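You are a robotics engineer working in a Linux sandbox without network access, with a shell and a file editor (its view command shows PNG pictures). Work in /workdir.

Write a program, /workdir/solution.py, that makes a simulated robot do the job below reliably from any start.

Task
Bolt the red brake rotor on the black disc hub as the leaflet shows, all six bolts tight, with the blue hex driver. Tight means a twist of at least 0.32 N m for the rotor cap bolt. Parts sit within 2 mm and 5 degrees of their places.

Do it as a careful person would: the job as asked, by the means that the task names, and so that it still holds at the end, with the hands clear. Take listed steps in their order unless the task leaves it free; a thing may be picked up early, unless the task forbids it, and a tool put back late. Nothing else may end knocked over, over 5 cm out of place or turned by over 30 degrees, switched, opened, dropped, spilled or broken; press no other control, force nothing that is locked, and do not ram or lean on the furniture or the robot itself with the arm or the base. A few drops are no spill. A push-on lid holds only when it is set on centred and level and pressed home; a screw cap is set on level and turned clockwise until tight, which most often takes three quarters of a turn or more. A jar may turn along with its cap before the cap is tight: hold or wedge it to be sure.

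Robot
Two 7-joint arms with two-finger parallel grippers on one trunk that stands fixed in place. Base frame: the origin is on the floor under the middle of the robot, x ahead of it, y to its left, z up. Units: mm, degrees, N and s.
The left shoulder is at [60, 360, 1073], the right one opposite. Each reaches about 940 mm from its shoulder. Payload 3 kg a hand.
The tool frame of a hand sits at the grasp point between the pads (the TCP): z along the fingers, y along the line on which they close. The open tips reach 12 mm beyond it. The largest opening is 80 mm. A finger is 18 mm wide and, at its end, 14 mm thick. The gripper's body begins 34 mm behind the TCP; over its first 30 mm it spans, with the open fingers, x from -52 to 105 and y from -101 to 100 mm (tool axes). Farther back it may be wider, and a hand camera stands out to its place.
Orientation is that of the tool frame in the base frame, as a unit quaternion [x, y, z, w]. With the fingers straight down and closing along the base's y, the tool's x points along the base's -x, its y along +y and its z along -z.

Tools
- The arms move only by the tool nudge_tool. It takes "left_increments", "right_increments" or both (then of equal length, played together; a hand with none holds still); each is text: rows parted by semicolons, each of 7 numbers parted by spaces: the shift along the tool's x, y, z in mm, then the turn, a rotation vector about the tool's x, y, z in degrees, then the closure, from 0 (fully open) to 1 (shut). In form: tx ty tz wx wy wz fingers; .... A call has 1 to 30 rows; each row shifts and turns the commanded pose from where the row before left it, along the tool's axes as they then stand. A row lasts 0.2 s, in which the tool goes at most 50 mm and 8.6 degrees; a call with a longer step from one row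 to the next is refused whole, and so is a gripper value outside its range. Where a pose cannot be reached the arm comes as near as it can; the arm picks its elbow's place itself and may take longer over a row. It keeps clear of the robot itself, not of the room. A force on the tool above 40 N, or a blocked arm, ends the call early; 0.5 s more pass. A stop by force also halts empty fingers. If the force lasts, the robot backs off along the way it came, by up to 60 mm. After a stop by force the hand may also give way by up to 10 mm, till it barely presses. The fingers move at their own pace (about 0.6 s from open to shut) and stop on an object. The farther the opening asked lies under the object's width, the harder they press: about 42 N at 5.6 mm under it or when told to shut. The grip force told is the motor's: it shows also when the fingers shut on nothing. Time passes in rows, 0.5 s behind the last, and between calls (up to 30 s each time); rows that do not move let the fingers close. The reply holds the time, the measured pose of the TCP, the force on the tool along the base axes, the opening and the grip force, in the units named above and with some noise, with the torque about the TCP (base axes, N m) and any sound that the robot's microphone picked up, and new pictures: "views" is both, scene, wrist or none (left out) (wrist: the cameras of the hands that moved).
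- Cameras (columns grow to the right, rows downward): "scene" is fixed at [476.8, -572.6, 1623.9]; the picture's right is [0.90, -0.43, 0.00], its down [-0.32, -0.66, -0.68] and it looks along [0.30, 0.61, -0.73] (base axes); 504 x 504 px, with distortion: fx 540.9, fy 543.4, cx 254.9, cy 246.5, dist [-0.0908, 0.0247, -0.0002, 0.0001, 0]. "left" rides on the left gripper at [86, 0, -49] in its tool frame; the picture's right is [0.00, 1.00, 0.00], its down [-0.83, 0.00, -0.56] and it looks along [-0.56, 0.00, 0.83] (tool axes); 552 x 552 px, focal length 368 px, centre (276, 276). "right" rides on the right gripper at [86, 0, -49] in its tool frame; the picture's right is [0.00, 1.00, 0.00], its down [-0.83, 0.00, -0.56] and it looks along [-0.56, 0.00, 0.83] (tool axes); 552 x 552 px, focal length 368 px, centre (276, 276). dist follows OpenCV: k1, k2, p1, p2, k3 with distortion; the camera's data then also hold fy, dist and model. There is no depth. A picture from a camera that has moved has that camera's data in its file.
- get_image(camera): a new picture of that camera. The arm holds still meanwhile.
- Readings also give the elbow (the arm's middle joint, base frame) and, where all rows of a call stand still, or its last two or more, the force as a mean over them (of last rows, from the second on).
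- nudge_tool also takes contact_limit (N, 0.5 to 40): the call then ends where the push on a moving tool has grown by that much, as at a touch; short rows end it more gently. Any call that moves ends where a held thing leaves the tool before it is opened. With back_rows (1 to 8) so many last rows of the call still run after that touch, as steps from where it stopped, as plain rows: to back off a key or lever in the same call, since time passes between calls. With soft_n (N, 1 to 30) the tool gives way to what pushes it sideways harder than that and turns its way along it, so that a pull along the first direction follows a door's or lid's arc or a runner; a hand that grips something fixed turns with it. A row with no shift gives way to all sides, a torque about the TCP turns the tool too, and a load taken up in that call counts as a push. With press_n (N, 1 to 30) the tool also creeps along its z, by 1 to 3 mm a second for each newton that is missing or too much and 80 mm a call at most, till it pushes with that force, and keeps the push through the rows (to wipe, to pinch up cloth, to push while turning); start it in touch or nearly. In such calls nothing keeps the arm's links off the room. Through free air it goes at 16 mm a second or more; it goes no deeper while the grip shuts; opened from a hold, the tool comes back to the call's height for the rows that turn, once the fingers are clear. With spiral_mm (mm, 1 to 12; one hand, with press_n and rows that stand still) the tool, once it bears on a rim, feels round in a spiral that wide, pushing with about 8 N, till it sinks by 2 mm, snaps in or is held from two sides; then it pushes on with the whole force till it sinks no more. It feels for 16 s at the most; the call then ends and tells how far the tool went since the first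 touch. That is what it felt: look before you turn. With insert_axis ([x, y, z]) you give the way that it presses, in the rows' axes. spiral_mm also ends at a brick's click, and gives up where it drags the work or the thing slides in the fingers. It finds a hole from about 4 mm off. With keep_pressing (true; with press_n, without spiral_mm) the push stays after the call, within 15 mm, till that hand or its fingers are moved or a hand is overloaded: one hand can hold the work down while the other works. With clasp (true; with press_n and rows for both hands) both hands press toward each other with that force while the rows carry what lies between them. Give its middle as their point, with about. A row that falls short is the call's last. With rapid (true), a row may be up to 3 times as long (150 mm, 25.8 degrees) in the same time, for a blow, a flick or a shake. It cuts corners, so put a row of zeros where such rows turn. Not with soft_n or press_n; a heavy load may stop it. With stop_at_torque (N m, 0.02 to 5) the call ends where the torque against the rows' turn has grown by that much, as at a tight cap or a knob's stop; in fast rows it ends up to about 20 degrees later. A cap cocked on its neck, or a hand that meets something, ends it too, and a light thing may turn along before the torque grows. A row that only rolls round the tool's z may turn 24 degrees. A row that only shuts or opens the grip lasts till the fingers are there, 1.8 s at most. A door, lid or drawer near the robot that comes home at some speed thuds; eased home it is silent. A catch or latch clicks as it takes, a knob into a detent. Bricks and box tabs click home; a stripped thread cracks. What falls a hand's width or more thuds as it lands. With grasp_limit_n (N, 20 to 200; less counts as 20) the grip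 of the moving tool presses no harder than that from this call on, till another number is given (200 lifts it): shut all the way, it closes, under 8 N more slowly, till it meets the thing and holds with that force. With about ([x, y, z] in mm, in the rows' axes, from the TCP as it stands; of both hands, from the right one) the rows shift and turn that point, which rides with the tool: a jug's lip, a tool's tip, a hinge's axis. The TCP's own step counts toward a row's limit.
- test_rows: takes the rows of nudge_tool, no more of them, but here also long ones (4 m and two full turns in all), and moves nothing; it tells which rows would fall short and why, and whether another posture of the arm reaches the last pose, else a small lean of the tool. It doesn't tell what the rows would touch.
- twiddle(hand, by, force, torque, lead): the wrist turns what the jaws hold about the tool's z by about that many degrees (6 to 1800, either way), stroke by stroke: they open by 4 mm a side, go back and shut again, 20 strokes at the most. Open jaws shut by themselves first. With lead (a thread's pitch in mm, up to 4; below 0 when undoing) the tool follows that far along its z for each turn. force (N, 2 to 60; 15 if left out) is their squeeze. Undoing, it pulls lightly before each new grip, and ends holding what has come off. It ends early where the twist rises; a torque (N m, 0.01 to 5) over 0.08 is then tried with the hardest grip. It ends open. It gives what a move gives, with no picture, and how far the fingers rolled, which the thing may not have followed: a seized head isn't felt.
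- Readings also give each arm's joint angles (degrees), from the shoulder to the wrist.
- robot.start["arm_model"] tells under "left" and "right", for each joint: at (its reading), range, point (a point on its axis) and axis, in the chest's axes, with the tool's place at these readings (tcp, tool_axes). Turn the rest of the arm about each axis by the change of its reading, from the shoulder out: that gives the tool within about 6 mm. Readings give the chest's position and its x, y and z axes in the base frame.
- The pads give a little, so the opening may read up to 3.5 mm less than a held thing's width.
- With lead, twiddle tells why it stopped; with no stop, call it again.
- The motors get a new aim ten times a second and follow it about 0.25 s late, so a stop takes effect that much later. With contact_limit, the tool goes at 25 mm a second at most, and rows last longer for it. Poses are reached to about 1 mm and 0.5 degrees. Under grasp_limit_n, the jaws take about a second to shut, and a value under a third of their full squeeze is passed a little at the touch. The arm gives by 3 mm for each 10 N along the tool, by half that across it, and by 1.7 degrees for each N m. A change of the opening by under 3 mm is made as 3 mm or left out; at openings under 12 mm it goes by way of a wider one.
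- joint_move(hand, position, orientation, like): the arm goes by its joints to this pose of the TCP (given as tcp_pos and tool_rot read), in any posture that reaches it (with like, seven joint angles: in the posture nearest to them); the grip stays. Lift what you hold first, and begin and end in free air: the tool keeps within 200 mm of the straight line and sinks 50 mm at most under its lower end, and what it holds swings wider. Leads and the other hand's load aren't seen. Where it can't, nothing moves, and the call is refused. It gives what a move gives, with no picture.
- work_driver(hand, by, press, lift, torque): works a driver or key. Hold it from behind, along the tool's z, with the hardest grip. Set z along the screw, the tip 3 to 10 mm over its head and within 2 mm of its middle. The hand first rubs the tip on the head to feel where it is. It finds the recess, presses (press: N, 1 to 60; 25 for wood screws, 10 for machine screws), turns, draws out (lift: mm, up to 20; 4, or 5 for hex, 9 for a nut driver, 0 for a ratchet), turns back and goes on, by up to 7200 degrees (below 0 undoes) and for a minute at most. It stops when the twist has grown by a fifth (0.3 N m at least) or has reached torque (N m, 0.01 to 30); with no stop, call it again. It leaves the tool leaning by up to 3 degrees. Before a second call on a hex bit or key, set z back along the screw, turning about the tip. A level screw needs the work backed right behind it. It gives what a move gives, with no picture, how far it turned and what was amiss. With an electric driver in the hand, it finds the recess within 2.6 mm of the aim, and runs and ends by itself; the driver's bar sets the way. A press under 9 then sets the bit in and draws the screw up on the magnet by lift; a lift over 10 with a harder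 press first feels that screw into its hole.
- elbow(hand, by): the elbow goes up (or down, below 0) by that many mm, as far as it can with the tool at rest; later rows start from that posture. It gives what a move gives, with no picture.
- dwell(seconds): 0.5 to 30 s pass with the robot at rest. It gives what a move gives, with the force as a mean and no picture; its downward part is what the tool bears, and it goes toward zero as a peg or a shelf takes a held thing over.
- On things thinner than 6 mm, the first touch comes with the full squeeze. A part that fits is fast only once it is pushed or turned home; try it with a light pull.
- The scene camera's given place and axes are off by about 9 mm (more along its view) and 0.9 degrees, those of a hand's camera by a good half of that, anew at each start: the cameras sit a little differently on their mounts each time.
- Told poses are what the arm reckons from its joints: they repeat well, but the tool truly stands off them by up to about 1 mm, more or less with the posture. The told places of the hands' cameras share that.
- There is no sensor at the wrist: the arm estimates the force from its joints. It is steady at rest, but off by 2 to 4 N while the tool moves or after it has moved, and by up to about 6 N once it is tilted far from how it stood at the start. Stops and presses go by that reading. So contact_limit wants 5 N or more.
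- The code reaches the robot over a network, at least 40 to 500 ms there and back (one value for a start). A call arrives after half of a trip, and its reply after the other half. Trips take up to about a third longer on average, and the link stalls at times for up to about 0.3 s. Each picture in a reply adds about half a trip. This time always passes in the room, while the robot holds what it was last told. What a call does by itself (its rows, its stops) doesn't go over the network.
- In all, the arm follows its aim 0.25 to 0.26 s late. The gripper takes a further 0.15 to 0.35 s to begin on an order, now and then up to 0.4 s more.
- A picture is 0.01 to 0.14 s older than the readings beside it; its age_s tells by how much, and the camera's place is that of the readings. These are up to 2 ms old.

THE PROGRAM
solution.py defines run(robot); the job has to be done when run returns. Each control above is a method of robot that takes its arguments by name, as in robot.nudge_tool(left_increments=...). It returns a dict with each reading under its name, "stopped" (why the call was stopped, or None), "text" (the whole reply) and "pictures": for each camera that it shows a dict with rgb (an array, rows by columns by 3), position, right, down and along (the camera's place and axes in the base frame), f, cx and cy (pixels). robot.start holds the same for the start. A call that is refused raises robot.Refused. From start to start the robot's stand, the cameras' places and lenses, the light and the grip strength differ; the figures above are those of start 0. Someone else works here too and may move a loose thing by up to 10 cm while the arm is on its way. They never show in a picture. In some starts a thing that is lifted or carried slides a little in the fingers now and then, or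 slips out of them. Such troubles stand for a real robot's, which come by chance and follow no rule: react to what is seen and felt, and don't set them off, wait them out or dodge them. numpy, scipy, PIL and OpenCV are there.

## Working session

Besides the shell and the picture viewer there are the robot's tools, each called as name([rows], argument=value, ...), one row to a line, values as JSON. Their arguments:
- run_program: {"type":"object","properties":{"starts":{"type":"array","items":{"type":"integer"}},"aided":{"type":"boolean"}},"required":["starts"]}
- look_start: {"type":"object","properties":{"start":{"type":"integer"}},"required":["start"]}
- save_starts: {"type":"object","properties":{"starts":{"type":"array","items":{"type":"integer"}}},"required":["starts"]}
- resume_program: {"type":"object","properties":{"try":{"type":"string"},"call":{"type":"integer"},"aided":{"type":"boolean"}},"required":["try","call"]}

Start 0 reads:
time: 0.0
left_tcp_pos: [468.8, 250.6, 1168.1]
left_tool_rot: [0.0, 1.0, 0.002, 0.0]
left_ft_force: [0.0, 0.0, 0.0]
left_torque: [0.0, 0.0, 0.0]
left_gripper_width: 80.0
left_grasp_force: 0.0
left_joint angles: [5.7, -25.0, 7.9, 129.7, 3.2, 75.1, 12.0]
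left_elbow: [0.1, 355.0, 1394.1]
right_tcp_pos: [530.7, -223.1, 1174.6]
right_tool_rot: [0.0, 1.0, 0.0, 0.0]
right_ft_force: [0.0, 0.0, 0.0]
right_torque: [0.0, 0.0, 0.0]
right_gripper_width: 80.0
right_grasp_force: 0.0
right_joint angles: [7.8, -13.0, 7.6, 117.6, 1.8, 75.3, 14.8]
right_elbow: [67.0, -347.9, 1399.1]
chest position: [0.1, 0.0, 1072.9]
chest axes: [[1.0, -0.0002, 0.0], [0.0002, 1.0, 0.0], [0.0, 0.0, 1.0]]
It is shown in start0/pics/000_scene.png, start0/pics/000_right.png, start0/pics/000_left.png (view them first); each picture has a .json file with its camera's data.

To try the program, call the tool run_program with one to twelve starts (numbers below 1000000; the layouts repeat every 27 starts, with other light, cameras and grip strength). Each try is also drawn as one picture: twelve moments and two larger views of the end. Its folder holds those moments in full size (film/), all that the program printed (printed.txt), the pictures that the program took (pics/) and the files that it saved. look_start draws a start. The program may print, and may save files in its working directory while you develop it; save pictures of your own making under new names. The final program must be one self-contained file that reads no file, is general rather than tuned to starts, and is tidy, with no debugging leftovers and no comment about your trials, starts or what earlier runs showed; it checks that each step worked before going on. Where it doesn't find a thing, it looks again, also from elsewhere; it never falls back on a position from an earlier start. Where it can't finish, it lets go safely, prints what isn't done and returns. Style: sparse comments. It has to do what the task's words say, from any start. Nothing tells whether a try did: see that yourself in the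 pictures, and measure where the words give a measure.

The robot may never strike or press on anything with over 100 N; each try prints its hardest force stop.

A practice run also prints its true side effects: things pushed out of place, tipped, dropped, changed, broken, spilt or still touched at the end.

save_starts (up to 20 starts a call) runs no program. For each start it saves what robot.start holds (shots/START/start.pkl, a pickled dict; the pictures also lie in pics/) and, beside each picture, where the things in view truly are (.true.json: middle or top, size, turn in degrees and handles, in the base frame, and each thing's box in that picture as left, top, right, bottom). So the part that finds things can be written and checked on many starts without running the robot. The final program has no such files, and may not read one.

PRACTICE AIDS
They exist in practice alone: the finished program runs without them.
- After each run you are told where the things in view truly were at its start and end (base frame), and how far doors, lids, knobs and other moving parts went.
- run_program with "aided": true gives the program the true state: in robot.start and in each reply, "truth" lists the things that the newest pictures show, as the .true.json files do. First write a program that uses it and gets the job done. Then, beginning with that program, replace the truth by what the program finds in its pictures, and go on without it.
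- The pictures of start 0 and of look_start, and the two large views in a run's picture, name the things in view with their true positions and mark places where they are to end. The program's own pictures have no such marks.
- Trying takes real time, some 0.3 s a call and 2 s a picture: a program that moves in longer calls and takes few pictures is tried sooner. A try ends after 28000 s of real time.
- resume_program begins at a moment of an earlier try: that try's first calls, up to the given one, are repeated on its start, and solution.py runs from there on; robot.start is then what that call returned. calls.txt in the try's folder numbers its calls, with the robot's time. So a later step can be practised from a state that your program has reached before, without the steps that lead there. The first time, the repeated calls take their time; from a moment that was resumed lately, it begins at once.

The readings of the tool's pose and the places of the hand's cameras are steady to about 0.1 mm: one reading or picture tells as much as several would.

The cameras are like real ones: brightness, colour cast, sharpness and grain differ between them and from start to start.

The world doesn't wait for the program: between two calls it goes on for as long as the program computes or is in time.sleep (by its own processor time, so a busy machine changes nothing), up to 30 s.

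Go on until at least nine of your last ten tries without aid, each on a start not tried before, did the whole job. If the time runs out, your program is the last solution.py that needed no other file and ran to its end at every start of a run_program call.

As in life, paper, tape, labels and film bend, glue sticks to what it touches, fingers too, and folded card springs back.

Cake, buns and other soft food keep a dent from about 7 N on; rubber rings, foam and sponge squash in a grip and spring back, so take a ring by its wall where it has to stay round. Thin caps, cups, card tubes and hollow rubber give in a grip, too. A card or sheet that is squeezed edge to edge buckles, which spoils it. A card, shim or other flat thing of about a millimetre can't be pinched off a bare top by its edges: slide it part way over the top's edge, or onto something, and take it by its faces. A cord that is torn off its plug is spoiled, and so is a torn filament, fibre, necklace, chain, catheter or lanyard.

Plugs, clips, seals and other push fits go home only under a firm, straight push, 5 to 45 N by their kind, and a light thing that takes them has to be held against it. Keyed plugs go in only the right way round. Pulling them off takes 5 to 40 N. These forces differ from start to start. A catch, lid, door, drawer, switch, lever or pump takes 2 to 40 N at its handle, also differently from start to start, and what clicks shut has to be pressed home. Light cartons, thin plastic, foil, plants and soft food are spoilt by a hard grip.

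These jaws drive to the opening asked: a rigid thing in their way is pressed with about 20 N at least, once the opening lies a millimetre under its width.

```bash
cd /workdir; ls -laR . | head -50; for f in start0/pics/*.json; do echo $f; cat $f; echo; done; nproc; free -g; python3 -c "import cv2, numpy, scipy; print(cv2.__version__, numpy.__version__, scipy.__version__)"
```

```text
.:
total 16
drwxr-xr-x  4 agent agent 4096 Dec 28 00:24 .
drwxr-xr-x 22 root  root  4096 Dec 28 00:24 ..
drwxr-xr-x  2 agent agent 4096 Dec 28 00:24 pics
drwxr-xr-x  3 agent agent 4096 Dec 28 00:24 start0

./pics:
total 8
drwxr-xr-x 2 agent agent 4096 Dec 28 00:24 .
drwxr-xr-x 4 agent agent 4096 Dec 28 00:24 ..

./start0:
total 12
drwxr-xr-x 3 agent agent 4096 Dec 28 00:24 .
drwxr-xr-x 4 agent agent 4096 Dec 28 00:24 ..
drwxr-xr-x 2 agent agent 4096 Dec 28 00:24 pics

./start0/pics:
total 1184
drwxr-xr-x 2 agent agent   4096 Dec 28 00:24 .
drwxr-xr-x 3 agent agent   4096 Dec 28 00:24 ..
-rw-r--r-- 1 agent agent    189 Jan  1  1970 000_left.json
-rw-r--r-- 1 agent agent 396436 Jan  1  1970 000_left.png
-rw-r--r-- 1 agent agent    192 Jan  1  1970 000_right.json
-rw-r--r-- 1 agent agent 395058 Jan  1  1970 000_right.png
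-rw-r--r-- 1 agent agent    276 Jan  1  1970 000_scene.json
-rw-r--r-- 1 agent agent 395290 Jan  1  1970 000_scene.png
start0/pics/000_left.json
{"position": [382.3, 250.8, 1216.7], "right": [0.0017, 1.0, 0.0036], "down": [0.8271, -0.0033, 0.562], "along": [0.562, 0.002, -0.8271], "f": 367.5, "cx": 276.0, "cy": 276.0, "age_s": 0.13}
start0/pics/000_right.json
{"position": [444.6, -224.0, 1223.5], "right": [0.0013, 1.0, 0.0], "down": [0.8275, -0.0011, 0.5614], "along": [0.5614, -0.0007, -0.8275], "f": 367.5, "cx": 276.0, "cy": 276.0, "age_s": 0.129}
start0/pics/000_scene.json
{"position": [476.8, -572.6, 1623.9], "right": [0.9008, -0.4342, 0.0], "down": [-0.3183, -0.6604, -0.6802], "along": [0.2953, 0.6127, -0.7331], "f": 540.9, "cx": 254.9, "cy": 246.5, "fy": 543.4, "dist": [-0.0908, 0.0247, -0.0002, 0.0001, 0], "model": "radial", "age_s": 0.133}
2
               total        used        free      shared  buff/cache   available
Mem:               3           0           3           0           0           3
Swap:              0           0           0
4.12.0 2.3.5 1.16.1
```

View /workdir/start0/pics/000_scene.png

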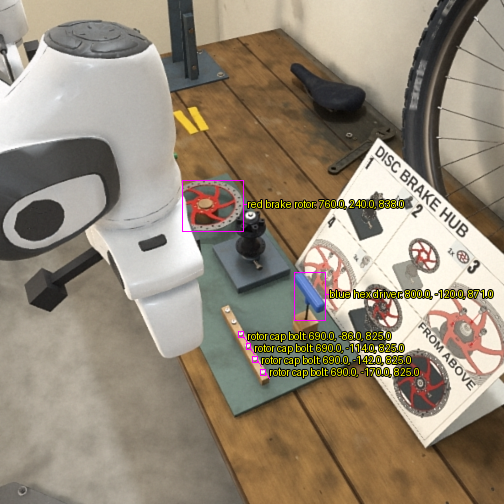

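View /workdir/start0/pics/000_right.png

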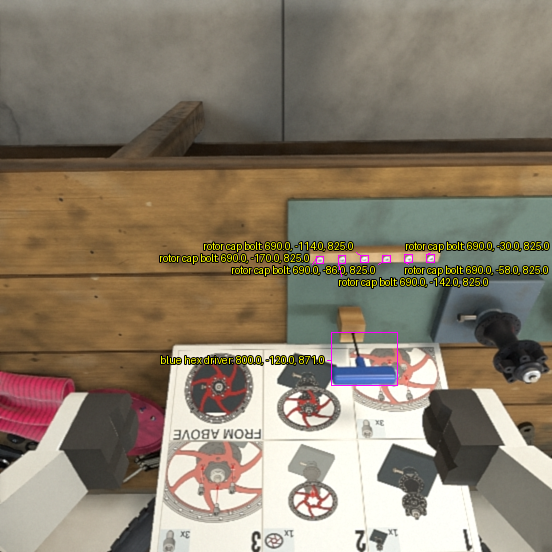

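View /workdir/start0/pics/000_left.png

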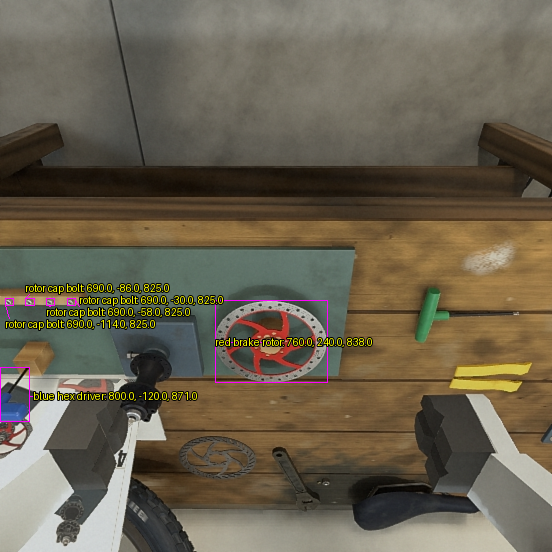

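save_starts(starts=[0,1,2,3,4,5,6,7,8,9,10,11,12,13,14,15,16,17,18,19])

```text
shots/0: start.pkl, pics/000_scene.true.json, pics/000_right.true.json, pics/000_left.true.json
shots/1: start.pkl, pics/000_scene.true.json, pics/000_right.true.json, pics/000_left.true.json
shots/2: start.pkl, pics/000_scene.true.json, pics/000_right.true.json, pics/000_left.true.json
shots/3: start.pkl, pics/000_scene.true.json, pics/000_right.true.json, pics/000_left.true.json
shots/4: start.pkl, pics/000_scene.true.json, pics/000_right.true.json, pics/000_left.true.json
shots/5: start.pkl, pics/000_scene.true.json, pics/000_right.true.json, pics/000_left.true.json
shots/6: start.pkl, pics/000_scene.true.json, pics/000_right.true.json, pics/000_left.true.json
shots/7: start.pkl, pics/000_scene.true.json, pics/000_right.true.json, pics/000_left.true.json
shots/8: start.pkl, pics/000_scene.true.json, pics/000_right.true.json, pics/000_left.true.json
shots/9: start.pkl, pics/000_scene.true.json, pics/000_right.true.json, pics/000_left.true.json
shots/10: start.pkl, pics/000_scene.true.json, pics/000_right.true.json, pics/000_left.true.json
shots/11: start.pkl, pics/000_scene.true.json, pics/000_right.true.json, pics/000_left.true.json
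shots/12: start.pkl, pics/000_scene.true.json, pics/000_right.true.json, pics/000_left.true.json
shots/13: start.pkl, pics/000_scene.true.json, pics/000_right.true.json, pics/000_left.true.json
shots/14: start.pkl, pics/000_scene.true.json, pics/000_right.true.json, pics/000_left.true.json
shots/15: start.pkl, pics/000_scene.true.json, pics/000_right.true.json, pics/000_left.true.json
shots/16: start.pkl, pics/000_scene.true.json, pics/000_right.true.json, pics/000_left.true.json
shots/17: start.pkl, pics/000_scene.true.json, pics/000_right.true.json, pics/000_left.true.json
shots/18: start.pkl, pics/000_scene.true.json, pics/000_right.true.json, pics/000_left.true.json
shots/19: start.pkl, pics/000_scene.true.json, pics/000_right.true.json, pics/000_left.true.json
```

save_starts(starts=[20,21,22,23,24,25,26])

```text
shots/20: start.pkl, pics/000_scene.true.json, pics/000_right.true.json, pics/000_left.true.json
shots/21: start.pkl, pics/000_scene.true.json, pics/000_right.true.json, pics/000_left.true.json
shots/22: start.pkl, pics/000_scene.true.json, pics/000_right.true.json, pics/000_left.true.json
shots/23: start.pkl, pics/000_scene.true.json, pics/000_right.true.json, pics/000_left.true.json
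shots/24: start.pkl, pics/000_scene.true.json, pics/000_right.true.json, pics/000_left.true.json
shots/25: start.pkl, pics/000_scene.true.json, pics/000_right.true.json, pics/000_left.true.json
shots/26: start.pkl, pics/000_scene.true.json, pics/000_right.true.json, pics/000_left.true.json
```

```bash
cd /workdir; ls shots/0 shots/0/pics; for f in shots/0/pics/*.true.json; do echo $f; cat $f; echo; done; python3 -c "
import pickle
s=pickle.load(open('shots/0/start.pkl','rb'))
for k,v in s.items():
    if k=='pictures':
        for c,p in v.items(): print(c,{a:(b if a!='rgb' else b.shape) for a,b in p.items()})
    else: print(k,':',v)
"
```

```text
shots/0:
pics
start.pkl

shots/0/pics:
000_left.json
000_left.png
000_left.true.json
000_right.json
000_right.png
000_right.true.json
000_scene.json
000_scene.png
000_scene.true.json
shots/0/pics/000_left.true.json
{"time_s": 0.0, "things": [{"name": "red brake rotor", "centre": [760.0, 240.0, 838.0], "size": [160.0, 160.0, 2.0], "yaw": -70.0, "tilt": 0, "foot_top_z": [837.0, 839.0], "box": [215, 300, 327, 382]}, {"name": "rotor cap bolt", "centre": [690.0, -30.0, 825.0], "size": [8.0, 8.0, 13.0], "yaw": -90.0, "tilt": 0, "foot_top_z": [819.0, 832.0], "box": [67, 298, 75, 305]}, {"name": "rotor cap bolt", "centre": [690.0, -58.0, 825.0], "size": [8.0, 8.0, 13.0], "yaw": -90.0, "tilt": 0, "foot_top_z": [819.0, 832.0], "box": [46, 298, 54, 305]}, {"name": "rotor cap bolt", "centre": [690.0, -86.0, 825.0], "size": [8.0, 8.0, 13.0], "yaw": -90.0, "tilt": 0, "foot_top_z": [819.0, 832.0], "box": [25, 298, 34, 305]}, {"name": "rotor cap bolt", "centre": [690.0, -114.0, 825.0], "size": [8.0, 8.0, 13.0], "yaw": -90.0, "tilt": 0, "foot_top_z": [819.0, 832.0], "box": [5, 298, 13, 305]}, {"name": "rotor cap bolt", "centre": [690.0, -142.0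, 825.0], "size": [8.0, 8.0, 13.0], "yaw": -90.0, "tilt": 0, "foot_top_z": [819.0, 832.0]}, {"name": "rotor cap bolt", "centre": [690.0, -170.0, 825.0], "size": [8.0, 8.0, 13.0], "yaw": -90.0, "tilt": 0, "foot_top_z": [819.0, 832.0]}, {"name": "blue hex driver", "centre": [800.0, -120.0, 871.0], "size": [78.0, 17.0, 124.0], "yaw": -90.0, "tilt": 0, "foot_top_z": [809.0, 933.0], "box": [0, 367, 29, 421]}]}
shots/0/pics/000_right.true.json
{"time_s": 0.0, "things": [{"name": "red brake rotor", "centre": [760.0, 240.0, 838.0], "size": [160.0, 160.0, 2.0], "yaw": -70.0, "tilt": 0, "foot_top_z": [837.0, 839.0]}, {"name": "rotor cap bolt", "centre": [690.0, -30.0, 825.0], "size": [8.0, 8.0, 13.0], "yaw": -90.0, "tilt": 0, "foot_top_z": [819.0, 832.0], "box": [426, 254, 434, 262]}, {"name": "rotor cap bolt", "centre": [690.0, -58.0, 825.0], "size": [8.0, 8.0, 13.0], "yaw": -90.0, "tilt": 0, "foot_top_z": [819.0, 832.0], "box": [404, 254, 412, 262]}, {"name": "rotor cap bolt", "centre": [690.0, -86.0, 825.0], "size": [8.0, 8.0, 13.0], "yaw": -90.0, "tilt": 0, "foot_top_z": [819.0, 832.0], "box": [382, 255, 390, 262]}, {"name": "rotor cap bolt", "centre": [690.0, -114.0, 825.0], "size": [8.0, 8.0, 13.0], "yaw": -90.0, "tilt": 0, "foot_top_z": [819.0, 832.0], "box": [360, 255, 368, 262]}, {"name": "rotor cap bolt", "centre": [690.0, -142.0, 825.0], "size": [8.0, 8.0, 13.0], "yaw": -90.0, "tilt": 0, "foot_top_z": [819.0, 832.0], "box": [338, 255, 345, 263]}, {"name": "rotor cap bolt", "centre": [690.0, -170.0, 825.0], "size": [8.0, 8.0, 13.0], "yaw": -90.0, "tilt": 0, "foot_top_z": [819.0, 832.0], "box": [316, 256, 323, 263]}, {"name": "blue hex driver", "centre": [800.0, -120.0, 871.0], "size": [78.0, 17.0, 124.0], "yaw": -90.0, "tilt": 0, "foot_top_z": [809.0, 933.0], "box": [331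, 332, 397, 385]}]}
shots/0/pics/000_scene.true.json
{"time_s": 0.0, "things": [{"name": "red brake rotor", "centre": [760.0, 240.0, 838.0], "size": [160.0, 160.0, 2.0], "yaw": -70.0, "tilt": 0, "foot_top_z": [837.0, 839.0], "box": [182, 180, 243, 231]}, {"name": "rotor cap bolt", "centre": [690.0, -30.0, 825.0], "size": [8.0, 8.0, 13.0], "yaw": -90.0, "tilt": 0, "foot_top_z": [819.0, 832.0]}, {"name": "rotor cap bolt", "centre": [690.0, -58.0, 825.0], "size": [8.0, 8.0, 13.0], "yaw": -90.0, "tilt": 0, "foot_top_z": [819.0, 832.0]}, {"name": "rotor cap bolt", "centre": [690.0, -86.0, 825.0], "size": [8.0, 8.0, 13.0], "yaw": -90.0, "tilt": 0, "foot_top_z": [819.0, 832.0], "box": [238, 331, 243, 337]}, {"name": "rotor cap bolt", "centre": [690.0, -114.0, 825.0], "size": [8.0, 8.0, 13.0], "yaw": -90.0, "tilt": 0, "foot_top_z": [819.0, 832.0], "box": [246, 343, 250, 349]}, {"name": "rotor cap bolt", "centre": [690.0, -142.0, 825.0], "size": [8.0, 8.0, 13.0], "yaw": -90.0, "tilt": 0, "foot_top_z": [819.0, 832.0], "box": [252, 356, 257, 362]}, {"name": "rotor cap bolt", "centre": [690.0, -170.0, 825.0], "size": [8.0, 8.0, 13.0], "yaw": -90.0, "tilt": 0, "foot_top_z": [819.0, 832.0], "box": [260, 369, 265, 375]}, {"name": "blue hex driver", "centre": [800.0, -120.0, 871.0], "size": [78.0, 17.0, 124.0], "yaw": -90.0, "tilt": 0, "foot_top_z": [809.0, 933.0], "box": [294, 272, 325, 320]}]}
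stopped : None
text : time: 0.0
left_tcp_pos: [468.8, 250.6, 1168.1]
left_tool_rot: [0.0, 1.0, 0.002, 0.0]
left_ft_force: [0.0, 0.0, 0.0]
left_torque: [0.0, 0.0, 0.0]
left_gripper_width: 80.0
left_grasp_force: 0.0
left_joint angles: [5.7, -25.0, 7.9, 129.7, 3.2, 75.1, 12.0]
left_elbow: [0.1, 355.0, 1394.1]
right_tcp_pos: [530.7, -223.1, 1174.6]
right_tool_rot: [0.0, 1.0, 0.0, 0.0]
right_ft_force: [0.0, 0.0, 0.0]
right_torque: [0.0, 0.0, 0.0]
right_gripper_width: 80.0
right_grasp_force: 0.0
right_joint angles: [7.8, -13.0, 7.6, 117.6, 1.8, 75.3, 14.8]
right_elbow: [67.0, -347.9, 1399.1]
chest position: [0.1, 0.0, 1072.9]
chest axes: [[1.0, -0.0002, 0.0], [0.0002, 1.0, 0.0], [0.0, 0.0, 1.0]]
time : 0.0
left_tcp_pos : [468.8, 250.6, 1168.1]
left_tool_rot : [0.0, 1.0, 0.002, 0.0]
left_ft_force : [0.0, 0.0, 0.0]
left_torque : [0.0, 0.0, 0.0]
left_gripper_width : 80.0
left_grasp_force : 0.0
left_joint angles : [5.7, -25.0, 7.9, 129.7, 3.2, 75.1, 12.0]
left_elbow : [0.1, 355.0, 1394.1]
right_tcp_pos : [530.7, -223.1, 1174.6]
right_tool_rot : [0.0, 1.0, 0.0, 0.0]
right_ft_force : [0.0, 0.0, 0.0]
right_torque : [0.0, 0.0, 0.0]
right_gripper_width : 80.0
right_grasp_force : 0.0
right_joint angles : [7.8, -13.0, 7.6, 117.6, 1.8, 75.3, 14.8]
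right_elbow : [67.0, -347.9, 1399.1]
chest position : [0.1, 0.0, 1072.9]
chest axes : [[1.0, -0.0002, 0.0], [0.0002, 1.0, 0.0], [0.0, 0.0, 1.0]]
scene {'position': array([ 476.8, -572.6, 1623.9]), 'right': array([ 0.9008, -0.4342,  0.    ]), 'down': array([-0.3183, -0.6604, -0.6802]), 'along': array([ 0.2953,  0.6127, -0.7331]), 'f': 540.9, 'cx': 254.9, 'cy': 246.5, 'fy': 543.4, 'dist': array([-0.0908,  0.0247, -0.0002,  0.0001,  0.    ]), 'model': 'radial', 'age_s': 0.133, 'rgb': (504, 504, 3)}
right {'position': array([ 444.6, -224. , 1223.5]), 'right': array([0.0013, 1.    , 0.    ]), 'down': array([ 0.8275, -0.0011,  0.5614]), 'along': array([ 5.614e-01, -7.000e-04, -8.275e-01]), 'f': 367.5, 'cx': 276.0, 'cy': 276.0, 'age_s': 0.129, 'rgb': (552, 552, 3)}
left {'position': array([ 382.3,  250.8, 1216.7]), 'right': array([0.0017, 1.    , 0.0036]), 'down': array([ 0.8271, -0.0033,  0.562 ]), 'along': array([ 0.562 ,  0.002 , -0.8271]), 'f': 367.5, 'cx': 276.0, 'cy': 276.0, 'age_s': 0.13, 'rgb': (552, 552, 3)}
arm_model : {'left': {'at': [5.7, -24.96, 7.9, 129.65, 3.23, 75.14, 12.01], 'range': [[-164.0, 164.0], [-99.0, 99.0], [-164.0, 164.0], [6.0, 174.0], [-164.0, 164.0], [-33.0, 179.0], [-209.0, 119.0]], 'point': [[60.0, 360.0, 0.0], [60.0, 360.0, 0.0], [-72.7, 373.3, 286.5], [-0.1, 354.6, 321.0], [382.6, 268.3, 302.0], [382.6, 268.3, 302.0], [468.7, 250.3, 195.0]], 'axis': [[0.0, 0.0, -1.0], [0.0994, 0.9951, 0.0], [0.4199, -0.0419, -0.9066], [0.2224, 0.9732, 0.058], [-0.9454, 0.2007, 0.2567], [0.2086, 0.978, 0.0036], [-0.0006, -0.0036, 1.0]], 'slides': [False, False, False, False, False, False, False], 'tcp': [468.8, 250.7, 95.0], 'tool_axes': [[-1.0, 0.0006, -0.0006], [0.0006, 1.0, 0.0036], [0.0006, 0.0036, -1.0]]}, 'right': {'at': [7.75, -13.0, 7.64, 117.58, 1.78, 75.3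, 14.77], 'range': [[-164.0, 164.0], [-99.0, 99.0], [-164.0, 164.0], [6.0, 174.0], [-164.0, 164.0], [-33.0, 179.0], [-209.0, 119.0]], 'point': [[60.0, -360.0, 0.0], [60.0, -360.0, 0.0], [-10.4, -369.6, 307.9], [67.0, -348.0, 326.3], [445.8, -245.6, 308.7], [445.8, -245.6, 308.7], [530.9, -223.2, 201.7]], 'axis': [[0.0, 0.0, 1.0], [-0.1349, 0.9909, 0.0], [-0.2229, -0.0303, 0.9744], [-0.262, 0.9646, -0.0299], [0.9355, 0.2463, -0.2535], [-0.2545, 0.9671, 0.0001], [0.0002, 0.0002, -1.0]], 'slides': [False, False, False, False, False, False, False], 'tcp': [531.0, -223.2, 101.7], 'tool_axes': [[-1.0, 0.0004, -0.0002], [0.0004, 1.0, 0.0002], [0.0002, 0.0002, -1.0]]}}
```

```bash
cd /workdir; python3 -c "
import json,pickle
for s in range(27):
    d={}
    for c in ['left','right','scene']:
        t=json.load(open(f'shots/{s}/pics/000_{c}.true.json'))['things']
        for x in t: d[(x['name'],tuple(x['centre']))]=x
    st=pickle.load(open(f'shots/{s}/start.pkl','rb'))
    b=[k[1] for k in d if 'bolt' in k[0]]
    print(s,[ (k[0][:8],k[1],d[k]['yaw'],d[k]['size']) for k in d if 'bolt' not in k[0]], len(b), b[0],b[-1], st['left_tcp_pos'],st['right_tcp_pos'],st['chest position'])
"
mkdir -p v; python3 -c "
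import cv2,numpy as np
for j,rng in enumerate([range(0,9),range(9,18),range(18,27)]):
    ims=[cv2.imread(f'shots/{s}/pics/000_scene.png') for s in rng]
    cv2.imwrite(f'v/scenes{j}.png',np.vstack([np.hstack(ims[i*3:i*3+3]) for i in range(3)]))
"
```

```text
0 [('red brak', (760.0, 240.0, 838.0), -70.0, [160.0, 160.0, 2.0]), ('blue hex', (800.0, -120.0, 871.0), -90.0, [78.0, 17.0, 124.0])] 6 (690.0, -30.0, 825.0) (690.0, -170.0, 825.0) [468.8, 250.6, 1168.1] [530.7, -223.1, 1174.6] [0.1, 0.0, 1072.9]
1 [('red brak', (660.0, 190.0, 838.0), -70.0, [160.0, 160.0, 2.0]), ('blue hex', (700.0, -170.0, 871.0), -90.0, [78.0, 17.0, 124.0]), ('rotor le', (860.0, -230.0, 933.0), -90.0, [420.0, 193.0, 265.0]), ('black di', (685.0, 20.0, 877.0), -90.0, [124.0, 114.0, 136.0]), ('rotor jo', (640.0, 20.0, 824.0), -90.0, [560.0, 240.0, 49.0]), ('green st', (630.0, 479.0, 806.0), -90.0, [144.0, 90.0, 18.0])] 5 (590.0, -80.0, 825.0) (590.0, -220.0, 825.0) [574.8, 186.4, 1170.9] [586.3, -379.7, 1111.0] [0.1, 0.0, 1073.0]
2 [('red brak', (710.0, 190.0, 838.0), -70.0, [160.0, 160.0, 2.0]), ('blue hex', (750.0, -170.0, 871.0), -90.0, [78.0, 17.0, 124.0]), ('black di', (735.0, 20.0, 877.0), -90.0, [124.0, 114.0, 136.0]), ('rotor jo', (690.0, 20.0, 824.0), -90.0, [560.0, 240.0, 49.0]), ('rotor le', (910.0, -230.0, 933.0), -90.0, [420.0, 193.0, 265.0]), ('green st', (680.0, 479.0, 806.0), -90.0, [144.0, 90.0, 18.0])] 6 (640.0, -80.0, 825.0) (640.0, -220.0, 825.0) [505.3, 170.7, 1134.3] [509.1, -227.9, 1093.6] [0.1, -0.1, 1073.1]
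3 [('red brak', (710.0, 140.0, 838.0), -70.0, [160.0, 160.0, 2.0]), ('blue hex', (750.0, -220.0, 871.0), -90.0, [78.0, 17.0, 124.0]), ('black di', (735.0, -30.0, 877.0), -90.0, [124.0, 114.0, 136.0]), ('rotor jo', (690.0, -30.0, 824.0), -90.0, [560.0, 240.0, 49.0])] 6 (640.0, -130.0, 825.0) (640.0, -270.0, 825.0) [651.6, 99.1, 1168.9] [479.1, -249.2, 1113.2] [0.0, 0.1, 1073.0]
4 [('red brak', (810.0, 140.0, 838.0), -70.0, [160.0, 160.0, 2.0]), ('blue hex', (850.0, -220.0, 871.0), -90.0, [78.0, 17.0, 124.0]), ('rotor jo', (790.0, -30.0, 824.0), -90.0, [560.0, 240.0, 49.0]), ('black di', (835.0, -30.0, 877.0), -90.0, [124.0, 114.0, 136.0]), ('green st', (780.0, 429.0, 806.0), -90.0, [144.0, 90.0, 18.0])] 6 (740.0, -130.0, 825.0) (740.0, -270.0, 825.0) [578.1, 150.5, 1141.8] [556.2, -344.3, 1126.0] [-0.0, -0.1, 1073.2]
5 [('red brak', (760.0, 190.0, 838.0), -70.0, [160.0, 160.0, 2.0]), ('blue hex', (800.0, -170.0, 871.0), -90.0, [78.0, 17.0, 124.0]), ('rotor le', (960.0, -230.0, 933.0), -90.0, [420.0, 193.0, 265.0]), ('rotor jo', (740.0, 20.0, 824.0), -90.0, [560.0, 240.0, 49.0]), ('black di', (785.0, 20.0, 877.0), -90.0, [124.0, 114.0, 136.0]), ('green st', (730.0, 479.0, 806.0), -90.0, [144.0, 90.0, 18.0])] 6 (690.0, -80.0, 825.0) (690.0, -220.0, 825.0) [500.3, 199.0, 1103.0] [602.3, -328.7, 1073.9] [0.2, 0.1, 1073.0]
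6 [('red brak', (760.0, 240.0, 838.0), -70.0, [160.0, 160.0, 2.0]), ('black di', (785.0, 70.0, 877.0), -90.0, [124.0, 114.0, 136.0]), ('rotor jo', (740.0, 70.0, 824.0), -90.0, [560.0, 240.0, 49.0]), ('blue hex', (800.0, -120.0, 871.0), -90.0, [78.0, 17.0, 124.0]), ('green st', (730.0, 529.0, 806.0), -90.0, [144.0, 90.0, 18.0])] 6 (690.0, -30.0, 825.0) (690.0, -170.0, 825.0) [658.2, 235.8, 1079.8] [493.3, -222.8, 1076.6] [0.0, 0.1, 1072.9]
7 [('red brak', (660.0, 190.0, 838.0), -70.0, [160.0, 160.0, 2.0]), ('blue hex', (700.0, -170.0, 871.0), -90.0, [78.0, 17.0, 124.0]), ('black di', (685.0, 20.0, 877.0), -90.0, [124.0, 114.0, 136.0]), ('rotor jo', (640.0, 20.0, 824.0), -90.0, [560.0, 240.0, 49.0]), ('green st', (630.0, 479.0, 806.0), -90.0, [144.0, 90.0, 18.0]), ('rotor le', (860.0, -230.0, 933.0), -90.0, [420.0, 193.0, 265.0])] 6 (590.0, -80.0, 825.0) (590.0, -220.0, 825.0) [499.3, 117.6, 1072.1] [494.7, -212.9, 1149.9] [0.1, -0.2, 1072.7]
8 [('red brak', (710.0, 190.0, 838.0), -70.0, [160.0, 160.0, 2.0]), ('blue hex', (750.0, -170.0, 871.0), -90.0, [78.0, 17.0, 124.0]), ('black di', (735.0, 20.0, 877.0), -90.0, [124.0, 114.0, 136.0]), ('rotor jo', (690.0, 20.0, 824.0), -90.0, [560.0, 240.0, 49.0]), ('green st', (680.0, 479.0, 806.0), -90.0, [144.0, 90.0, 18.0]), ('rotor le', (910.0, -230.0, 933.0), -90.0, [420.0, 193.0, 265.0])] 6 (640.0, -80.0, 825.0) (640.0, -220.0, 825.0) [580.3, 183.0, 1099.4] [600.1, -334.1, 1135.6] [-0.0, 0.2, 1073.0]
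9 [('red brak', (710.0, 140.0, 838.0), -70.0, [160.0, 160.0, 2.0]), ('blue hex', (750.0, -220.0, 871.0), -90.0, [78.0, 17.0, 124.0]), ('green st', (680.0, 429.0, 806.0), -90.0, [144.0, 90.0, 18.0]), ('rotor le', (910.0, -280.0, 933.0), -90.0, [420.0, 193.0, 265.0]), ('black di', (735.0, -30.0, 877.0), -90.0, [124.0, 114.0, 136.0]), ('rotor jo', (690.0, -30.0, 824.0), -90.0, [560.0, 240.0, 49.0])] 6 (640.0, -130.0, 825.0) (640.0, -270.0, 825.0) [607.3, 207.3, 1125.9] [606.7, -336.6, 1115.1] [0.1, -0.0, 1073.1]
10 [('red brak', (810.0, 140.0, 838.0), -70.0, [160.0, 160.0, 2.0]), ('green st', (780.0, 429.0, 806.0), -90.0, [144.0, 90.0, 18.0]), ('rotor jo', (790.0, -30.0, 824.0), -90.0, [560.0, 240.0, 49.0]), ('black di', (835.0, -30.0, 877.0), -90.0, [124.0, 114.0, 136.0]), ('blue hex', (850.0, -220.0, 871.0), -90.0, [78.0, 17.0, 124.0])] 6 (740.0, -130.0, 825.0) (740.0, -270.0, 825.0) [568.8, 174.5, 1128.4] [477.0, -251.5, 1165.1] [0.1, 0.0, 1073.0]
11 [('red brak', (760.0, 190.0, 838.0), -70.0, [160.0, 160.0, 2.0]), ('black di', (785.0, 20.0, 877.0), -90.0, [124.0, 114.0, 136.0]), ('blue hex', (800.0, -170.0, 871.0), -90.0, [78.0, 17.0, 124.0]), ('rotor jo', (740.0, 20.0, 824.0), -90.0, [560.0, 240.0, 49.0]), ('green st', (730.0, 479.0, 806.0), -90.0, [144.0, 90.0, 18.0])] 6 (690.0, -80.0, 825.0) (690.0, -220.0, 825.0) [658.7, 174.6, 1112.8] [511.8, -254.5, 1095.5] [0.0, -0.0, 1073.1]
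12 [('red brak', (660.0, 190.0, 838.0), -70.0, [160.0, 160.0, 2.0]), ('blue hex', (700.0, -170.0, 871.0), -90.0, [78.0, 17.0, 124.0]), ('black di', (685.0, 20.0, 877.0), -90.0, [124.0, 114.0, 136.0]), ('rotor jo', (640.0, 20.0, 824.0), -90.0, [560.0, 240.0, 49.0]), ('green st', (630.0, 479.0, 806.0), -90.0, [144.0, 90.0, 18.0]), ('rotor le', (860.0, -230.0, 933.0), -90.0, [420.0, 193.0, 265.0])] 6 (590.0, -80.0, 825.0) (590.0, -220.0, 825.0) [543.6, 158.4, 1100.8] [545.8, -308.8, 1157.5] [0.1, 0.1, 1073.1]
13 [('red brak', (710.0, 190.0, 838.0), -70.0, [160.0, 160.0, 2.0]), ('blue hex', (750.0, -170.0, 871.0), -90.0, [78.0, 17.0, 124.0]), ('rotor le', (910.0, -230.0, 933.0), -90.0, [420.0, 193.0, 265.0]), ('black di', (735.0, 20.0, 877.0), -90.0, [124.0, 114.0, 136.0]), ('rotor jo', (690.0, 20.0, 824.0), -90.0, [560.0, 240.0, 49.0]), ('green st', (680.0, 479.0, 806.0), -90.0, [144.0, 90.0, 18.0])] 6 (640.0, -80.0, 825.0) (640.0, -220.0, 825.0) [539.9, 180.4, 1145.1] [635.3, -282.3, 1157.6] [0.1, 0.1, 1073.0]
14 [('red brak', (710.0, 140.0, 838.0), -70.0, [160.0, 160.0, 2.0]), ('blue hex', (750.0, -220.0, 871.0), -90.0, [78.0, 17.0, 124.0]), ('rotor jo', (690.0, -30.0, 824.0), -90.0, [560.0, 240.0, 49.0]), ('black di', (735.0, -30.0, 877.0), -90.0, [124.0, 114.0, 136.0]), ('green st', (680.0, 429.0, 806.0), -90.0, [144.0, 90.0, 18.0])] 6 (640.0, -130.0, 825.0) (640.0, -270.0, 825.0) [502.5, 117.0, 1097.6] [564.6, -357.8, 1175.5] [0.0, -0.1, 1073.1]
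15 [('red brak', (810.0, 140.0, 838.0), -70.0, [160.0, 160.0, 2.0])] 6 (740.0, -130.0, 825.0) (740.0, -270.0, 825.0) [536.4, 167.8, 1151.8] [455.9, -322.9, 1121.6] [-0.0, -0.0, 1073.0]
16 [('red brak', (760.0, 190.0, 838.0), -70.0, [160.0, 160.0, 2.0]), ('black di', (785.0, 20.0, 877.0), -90.0, [124.0, 114.0, 136.0]), ('rotor jo', (740.0, 20.0, 824.0), -90.0, [560.0, 240.0, 49.0]), ('blue hex', (800.0, -170.0, 871.0), -90.0, [78.0, 17.0, 124.0]), ('green st', (730.0, 479.0, 806.0), -90.0, [144.0, 90.0, 18.0])] 6 (690.0, -80.0, 825.0) (690.0, -220.0, 825.0) [614.0, 156.8, 1124.1] [563.7, -360.3, 1175.6] [0.0, 0.1, 1072.9]
17 [('red brak', (660.0, 190.0, 838.0), -70.0, [160.0, 160.0, 2.0]), ('blue hex', (700.0, -170.0, 871.0), -90.0, [78.0, 17.0, 124.0]), ('black di', (685.0, 20.0, 877.0), -90.0, [124.0, 114.0, 136.0]), ('rotor jo', (640.0, 20.0, 824.0), -90.0, [560.0, 240.0, 49.0]), ('green st', (630.0, 479.0, 806.0), -90.0, [144.0, 90.0, 18.0]), ('rotor le', (860.0, -230.0, 933.0), -90.0, [420.0, 193.0, 265.0])] 6 (590.0, -80.0, 825.0) (590.0, -220.0, 825.0) [576.8, 202.1, 1072.8] [464.2, -229.2, 1071.7] [-0.0, -0.3, 1072.9]
18 [('red brak', (710.0, 190.0, 838.0), -70.0, [160.0, 160.0, 2.0]), ('blue hex', (750.0, -170.0, 871.0), -90.0, [78.0, 17.0, 124.0]), ('rotor jo', (690.0, 20.0, 824.0), -90.0, [560.0, 240.0, 49.0]), ('black di', (735.0, 20.0, 877.0), -90.0, [124.0, 114.0, 136.0]), ('green st', (680.0, 479.0, 806.0), -90.0, [144.0, 90.0, 18.0]), ('rotor le', (910.0, -230.0, 933.0), -90.0, [420.0, 193.0, 265.0])] 6 (640.0, -80.0, 825.0) (640.0, -220.0, 825.0) [526.9, 181.8, 1069.7] [550.8, -344.3, 1085.7] [0.0, -0.0, 1073.1]
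19 [('red brak', (710.0, 140.0, 838.0), -70.0, [160.0, 160.0, 2.0]), ('blue hex', (750.0, -220.0, 871.0), -90.0, [78.0, 17.0, 124.0]), ('green st', (680.0, 429.0, 806.0), -90.0, [144.0, 90.0, 18.0]), ('rotor jo', (690.0, -30.0, 824.0), -90.0, [560.0, 240.0, 49.0]), ('black di', (735.0, -30.0, 877.0), -90.0, [124.0, 114.0, 136.0])] 6 (640.0, -130.0, 825.0) (640.0, -270.0, 825.0) [512.8, 164.6, 1076.1] [471.3, -258.2, 1125.0] [0.1, -0.0, 1073.1]
20 [('red brak', (810.0, 140.0, 838.0), -70.0, [160.0, 160.0, 2.0]), ('black di', (835.0, -30.0, 877.0), -90.0, [124.0, 114.0, 136.0]), ('rotor jo', (790.0, -30.0, 824.0), -90.0, [560.0, 240.0, 49.0]), ('green st', (780.0, 429.0, 806.0), -90.0, [144.0, 90.0, 18.0])] 6 (740.0, -130.0, 825.0) (740.0, -270.0, 825.0) [641.9, 156.8, 1132.6] [418.7, -306.3, 1160.2] [0.1, 0.2, 1073.0]
21 [('red brak', (760.0, 190.0, 838.0), -70.0, [160.0, 160.0, 2.0]), ('black di', (785.0, 20.0, 877.0), -90.0, [124.0, 114.0, 136.0]), ('rotor jo', (740.0, 20.0, 824.0), -90.0, [560.0, 240.0, 49.0]), ('blue hex', (800.0, -170.0, 871.0), -90.0, [78.0, 17.0, 124.0]), ('green st', (730.0, 479.0, 806.0), -90.0, [144.0, 90.0, 18.0])] 6 (690.0, -80.0, 825.0) (690.0, -220.0, 825.0) [670.2, 152.7, 1137.4] [517.4, -211.5, 1157.6] [-0.0, 0.1, 1073.1]
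22 [('red brak', (710.0, 140.0, 838.0), -70.0, [160.0, 160.0, 2.0]), ('blue hex', (750.0, -220.0, 871.0), -90.0, [78.0, 17.0, 124.0]), ('black di', (735.0, -30.0, 877.0), -90.0, [124.0, 114.0, 136.0]), ('rotor jo', (690.0, -30.0, 824.0), -90.0, [560.0, 240.0, 49.0]), ('green st', (680.0, 429.0, 806.0), -90.0, [144.0, 90.0, 18.0]), ('rotor le', (910.0, -280.0, 933.0), -90.0, [420.0, 193.0, 265.0])] 6 (640.0, -130.0, 825.0) (640.0, -270.0, 825.0) [656.2, 112.4, 1084.2] [591.0, -321.5, 1115.6] [-0.1, 0.2, 1072.9]
23 [('red brak', (810.0, 140.0, 838.0), -70.0, [160.0, 160.0, 2.0]), ('black di', (835.0, -30.0, 877.0), -90.0, [124.0, 114.0, 136.0]), ('rotor jo', (790.0, -30.0, 824.0), -90.0, [560.0, 240.0, 49.0]), ('green st', (780.0, 429.0, 806.0), -90.0, [144.0, 90.0, 18.0])] 6 (740.0, -130.0, 825.0) (740.0, -270.0, 825.0) [671.3, 154.8, 1162.1] [461.8, -302.8, 1165.3] [-0.1, 0.1, 1073.1]
24 [('red brak', (760.0, 190.0, 838.0), -70.0, [160.0, 160.0, 2.0]), ('blue hex', (800.0, -170.0, 871.0), -90.0, [78.0, 17.0, 124.0]), ('green st', (730.0, 479.0, 806.0), -90.0, [144.0, 90.0, 18.0]), ('black di', (785.0, 20.0, 877.0), -90.0, [124.0, 114.0, 136.0]), ('rotor jo', (740.0, 20.0, 824.0), -90.0, [560.0, 240.0, 49.0])] 6 (690.0, -80.0, 825.0) (690.0, -220.0, 825.0) [600.4, 232.8, 1136.9] [499.7, -312.9, 1143.4] [-0.1, 0.0, 1073.1]
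25 [('red brak', (810.0, 140.0, 838.0), -70.0, [160.0, 160.0, 2.0]), ('blue hex', (850.0, -220.0, 871.0), -90.0, [78.0, 17.0, 124.0]), ('rotor jo', (790.0, -30.0, 824.0), -90.0, [560.0, 240.0, 49.0]), ('black di', (835.0, -30.0, 877.0), -90.0, [124.0, 114.0, 136.0]), ('green st', (780.0, 429.0, 806.0), -90.0, [144.0, 90.0, 18.0])] 6 (740.0, -130.0, 825.0) (740.0, -270.0, 825.0) [499.4, 146.1, 1074.2] [562.4, -342.6, 1123.8] [-0.1, 0.2, 1072.8]
26 [('red brak', (760.0, 190.0, 838.0), -70.0, [160.0, 160.0, 2.0]), ('blue hex', (800.0, -170.0, 871.0), -90.0, [78.0, 17.0, 124.0])] 6 (690.0, -80.0, 825.0) (690.0, -220.0, 825.0) [519.7, 222.3, 1158.4] [527.9, -341.0, 1103.9] [-0.0, 0.0, 1072.8]
```

View /workdir/v/scenes0.png

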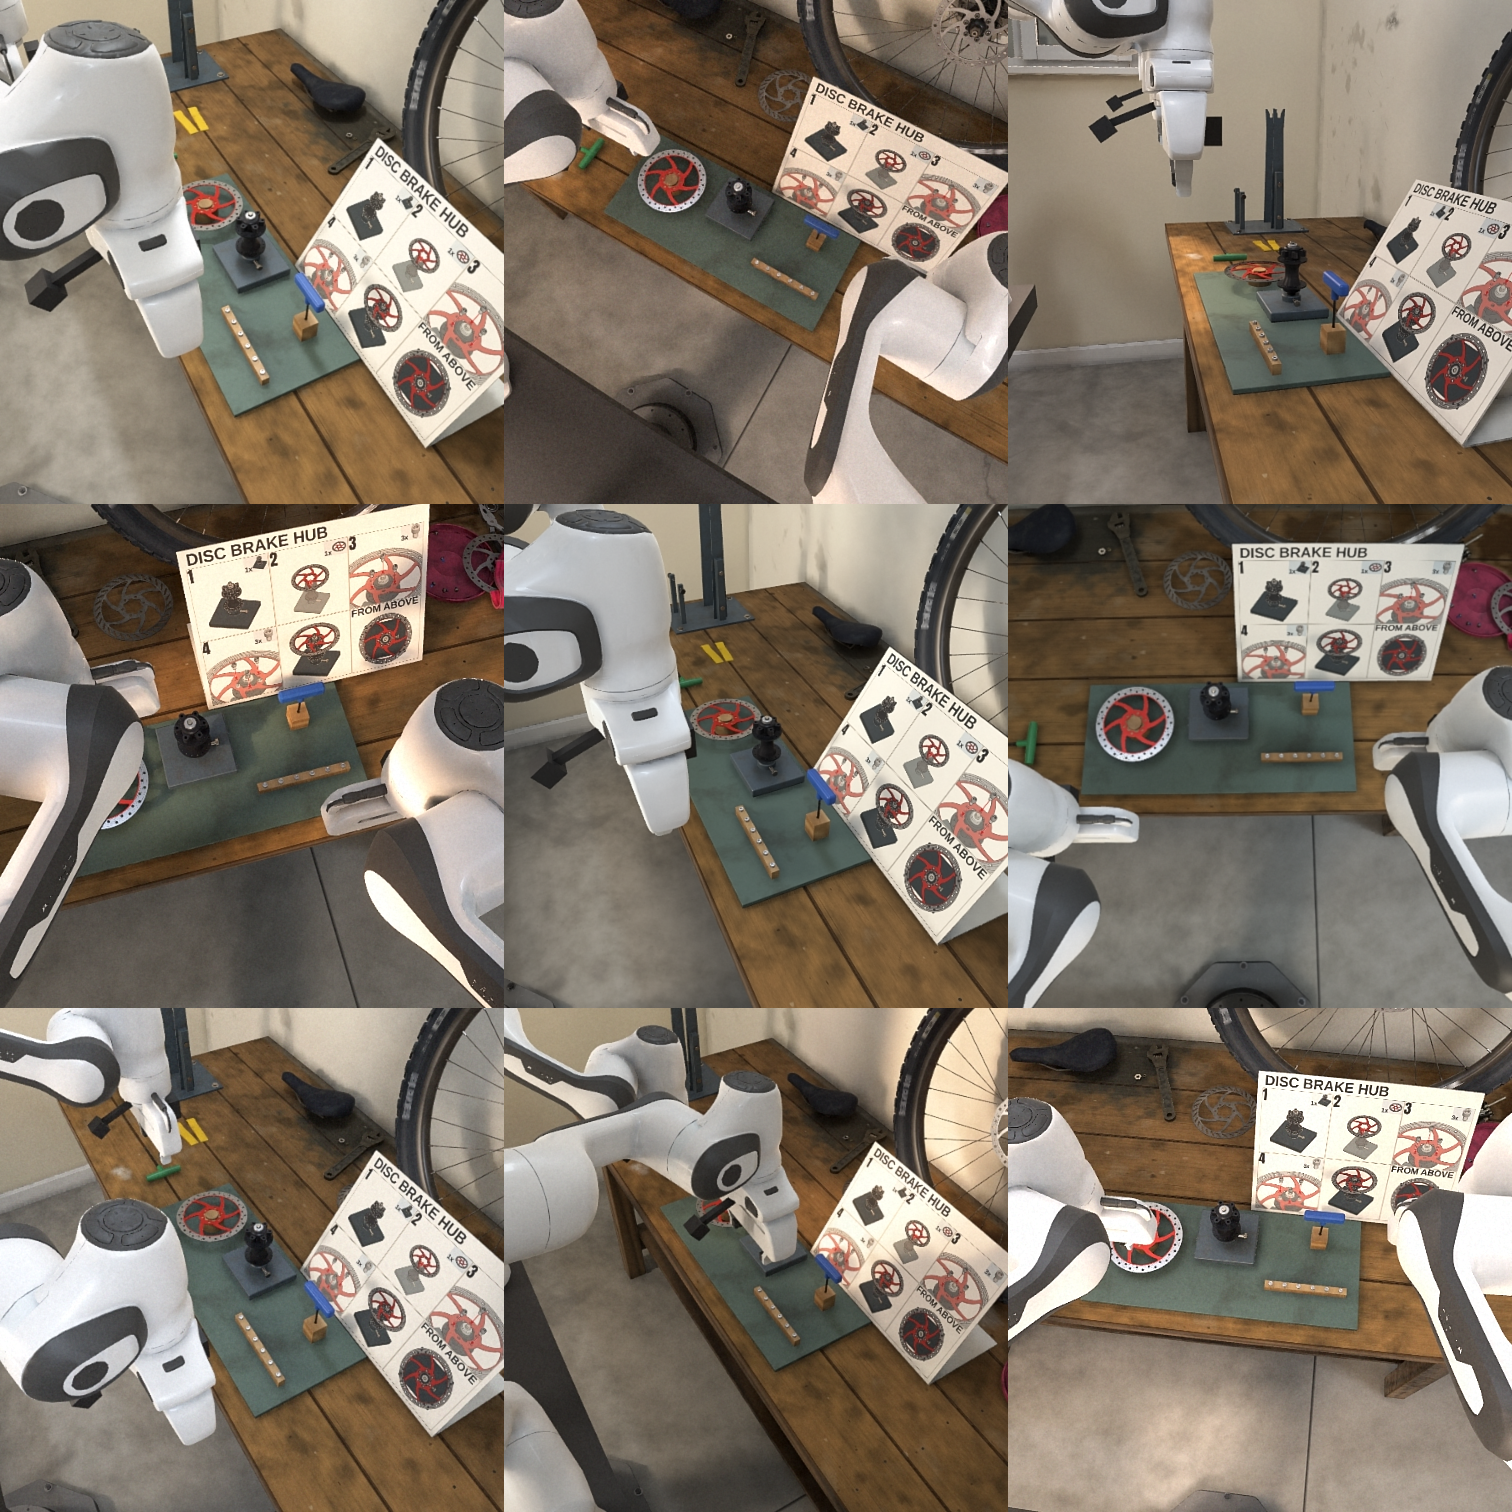

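```bash
cd /workdir; mkdir -p dev; cat > dev/base.py <<'EOF'
import numpy as np, cv2, pickle
from scipy.spatial.transform import Rotation as Rot

DOWN = np.diag([-1.0, 1.0, -1.0])
CAM = np.array([86.0, 0.0, -49.0])
CAM_ALONG = np.array([-0.5614, 0.0, 0.8275])

def rot(axis, deg):
    return Rot.from_euler(axis, deg, degrees=True).as_matrix()

class Arm:
    def __init__(self, robot, side):
        self.robot, self.side = robot, side
        self.grip = 0.0
        self.take(robot.start)
        self.grip = 0.0 if self.width > 78 else (1.0 if self.last[side+'_grasp_force']>5 else 1-self.width/80)
    def take(self, r):
        s = self.side
        self.last = r
        self.p = np.array(r[s + '_tcp_pos'], float)
        self.R = Rot.from_quat(r[s + '_tool_rot']).as_matrix()
        self.force = np.array(r[s + '_ft_force'], float)
        self.width = r[s + '_gripper_width']
        return r
    def rows(self, p, R, mm=40.0, deg=8.0):
        dp = np.asarray(p, float) - self.p
        w = Rot.from_matrix(self.R.T @ R).as_rotvec()
        n = max(1, int(np.ceil(max(np.linalg.norm(dp) / mm, np.degrees(np.linalg.norm(w)) / deg))))
        out = []
        for i in range(n):
            Ri = self.R @ Rot.from_rotvec(w * i / n).as_matrix()
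            out.append([*(Ri.T @ dp / n), *np.degrees(w / n), self.grip])
        return out
    def send(self, rows, **kw):
        text = '; '.join(' '.join('%.4f' % v for v in r) for r in rows)
        return self.take(self.robot.nudge_tool(**{self.side + '_increments': text}, **kw))
    def go(self, p, R=None, mm=40.0, deg=8.0, **kw):
        rows = self.rows(p, self.R if R is None else R, mm, deg)
        while rows:
            r = self.send(rows[:30], **kw)
            rows = rows[30:]
            if r['stopped']:
                print('stopped', r['stopped']); break
        return r
    def fingers(self, width, n=1, **kw):
        self.grip = 1 - width / 80.0
        return self.send([[0] * 6 + [self.grip]] * n, **kw)
    def look(self):
        return self.take(self.robot.get_image(camera=self.side))['pictures'][self.side]
    def aim(self, target, dist, R):
        self.go(np.asarray(target) - R @ (CAM + CAM_ALONG * dist), R)
        return self.look()
    def st(self):
        r=self.last; s=self.side
        return 't%.1f p%s rv%s f%s tq%s w%.1f g%.1f %s' % (r['time'], self.p, np.round(Rot.from_matrix(self.R@DOWN.T).as_rotvec(degrees=True),2), self.force, r[s+'_torque'], self.width, r[s+'_grasp_force'], r['stopped'])
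EOF
cat > dev/e1.py <<'EOF'
def run(robot):
    L, R = Arm(robot, 'left'), Arm(robot, 'right')
    print(robot.start.get('truth'))
    J = np.array([640, 20, 0.])
    # leaflet
    Rl = rot('y', -18) @ DOWN
    c = np.array([860., -230, 933])
    R.go([520,-230,1100], DOWN)
    pic = R.aim(c+[-20,0,0], 380, Rl); print(R.st())
    for dz in (55, -65):
        for dy in (135, 0, -135):
            t = c + [dz*0.6-20, dy, dz*0.8]
            if dz < 0: 
                R.aim(t, 190, rot('y', -12) @ DOWN)
            else:
                R.aim(t, 190, Rl)
            print(R.st())
    R.go([520,-300,1100], DOWN)
    R.aim([590,-150,830], 200, DOWN); print(R.st())
    R.aim([700,-170,900], 230, DOWN); print(R.st())
    R.go([520,-300,1100], DOWN)
    L.aim([660,190,838], 250, DOWN); print(L.st())
    L.aim([660,190,838], 200, rot('y',25)@DOWN); print(L.st())
    L.go([600,100,1100], DOWN)
    L.aim([685,20,930], 200, DOWN); print(L.st())
    L.aim([685,20,930], 160, rot('y',30)@DOWN); print(L.st())
    print(L.last['text']); print(L.last.get('truth'))
EOF
cat dev/base.py dev/e1.py > solution.py
```

```text
(no output)
```

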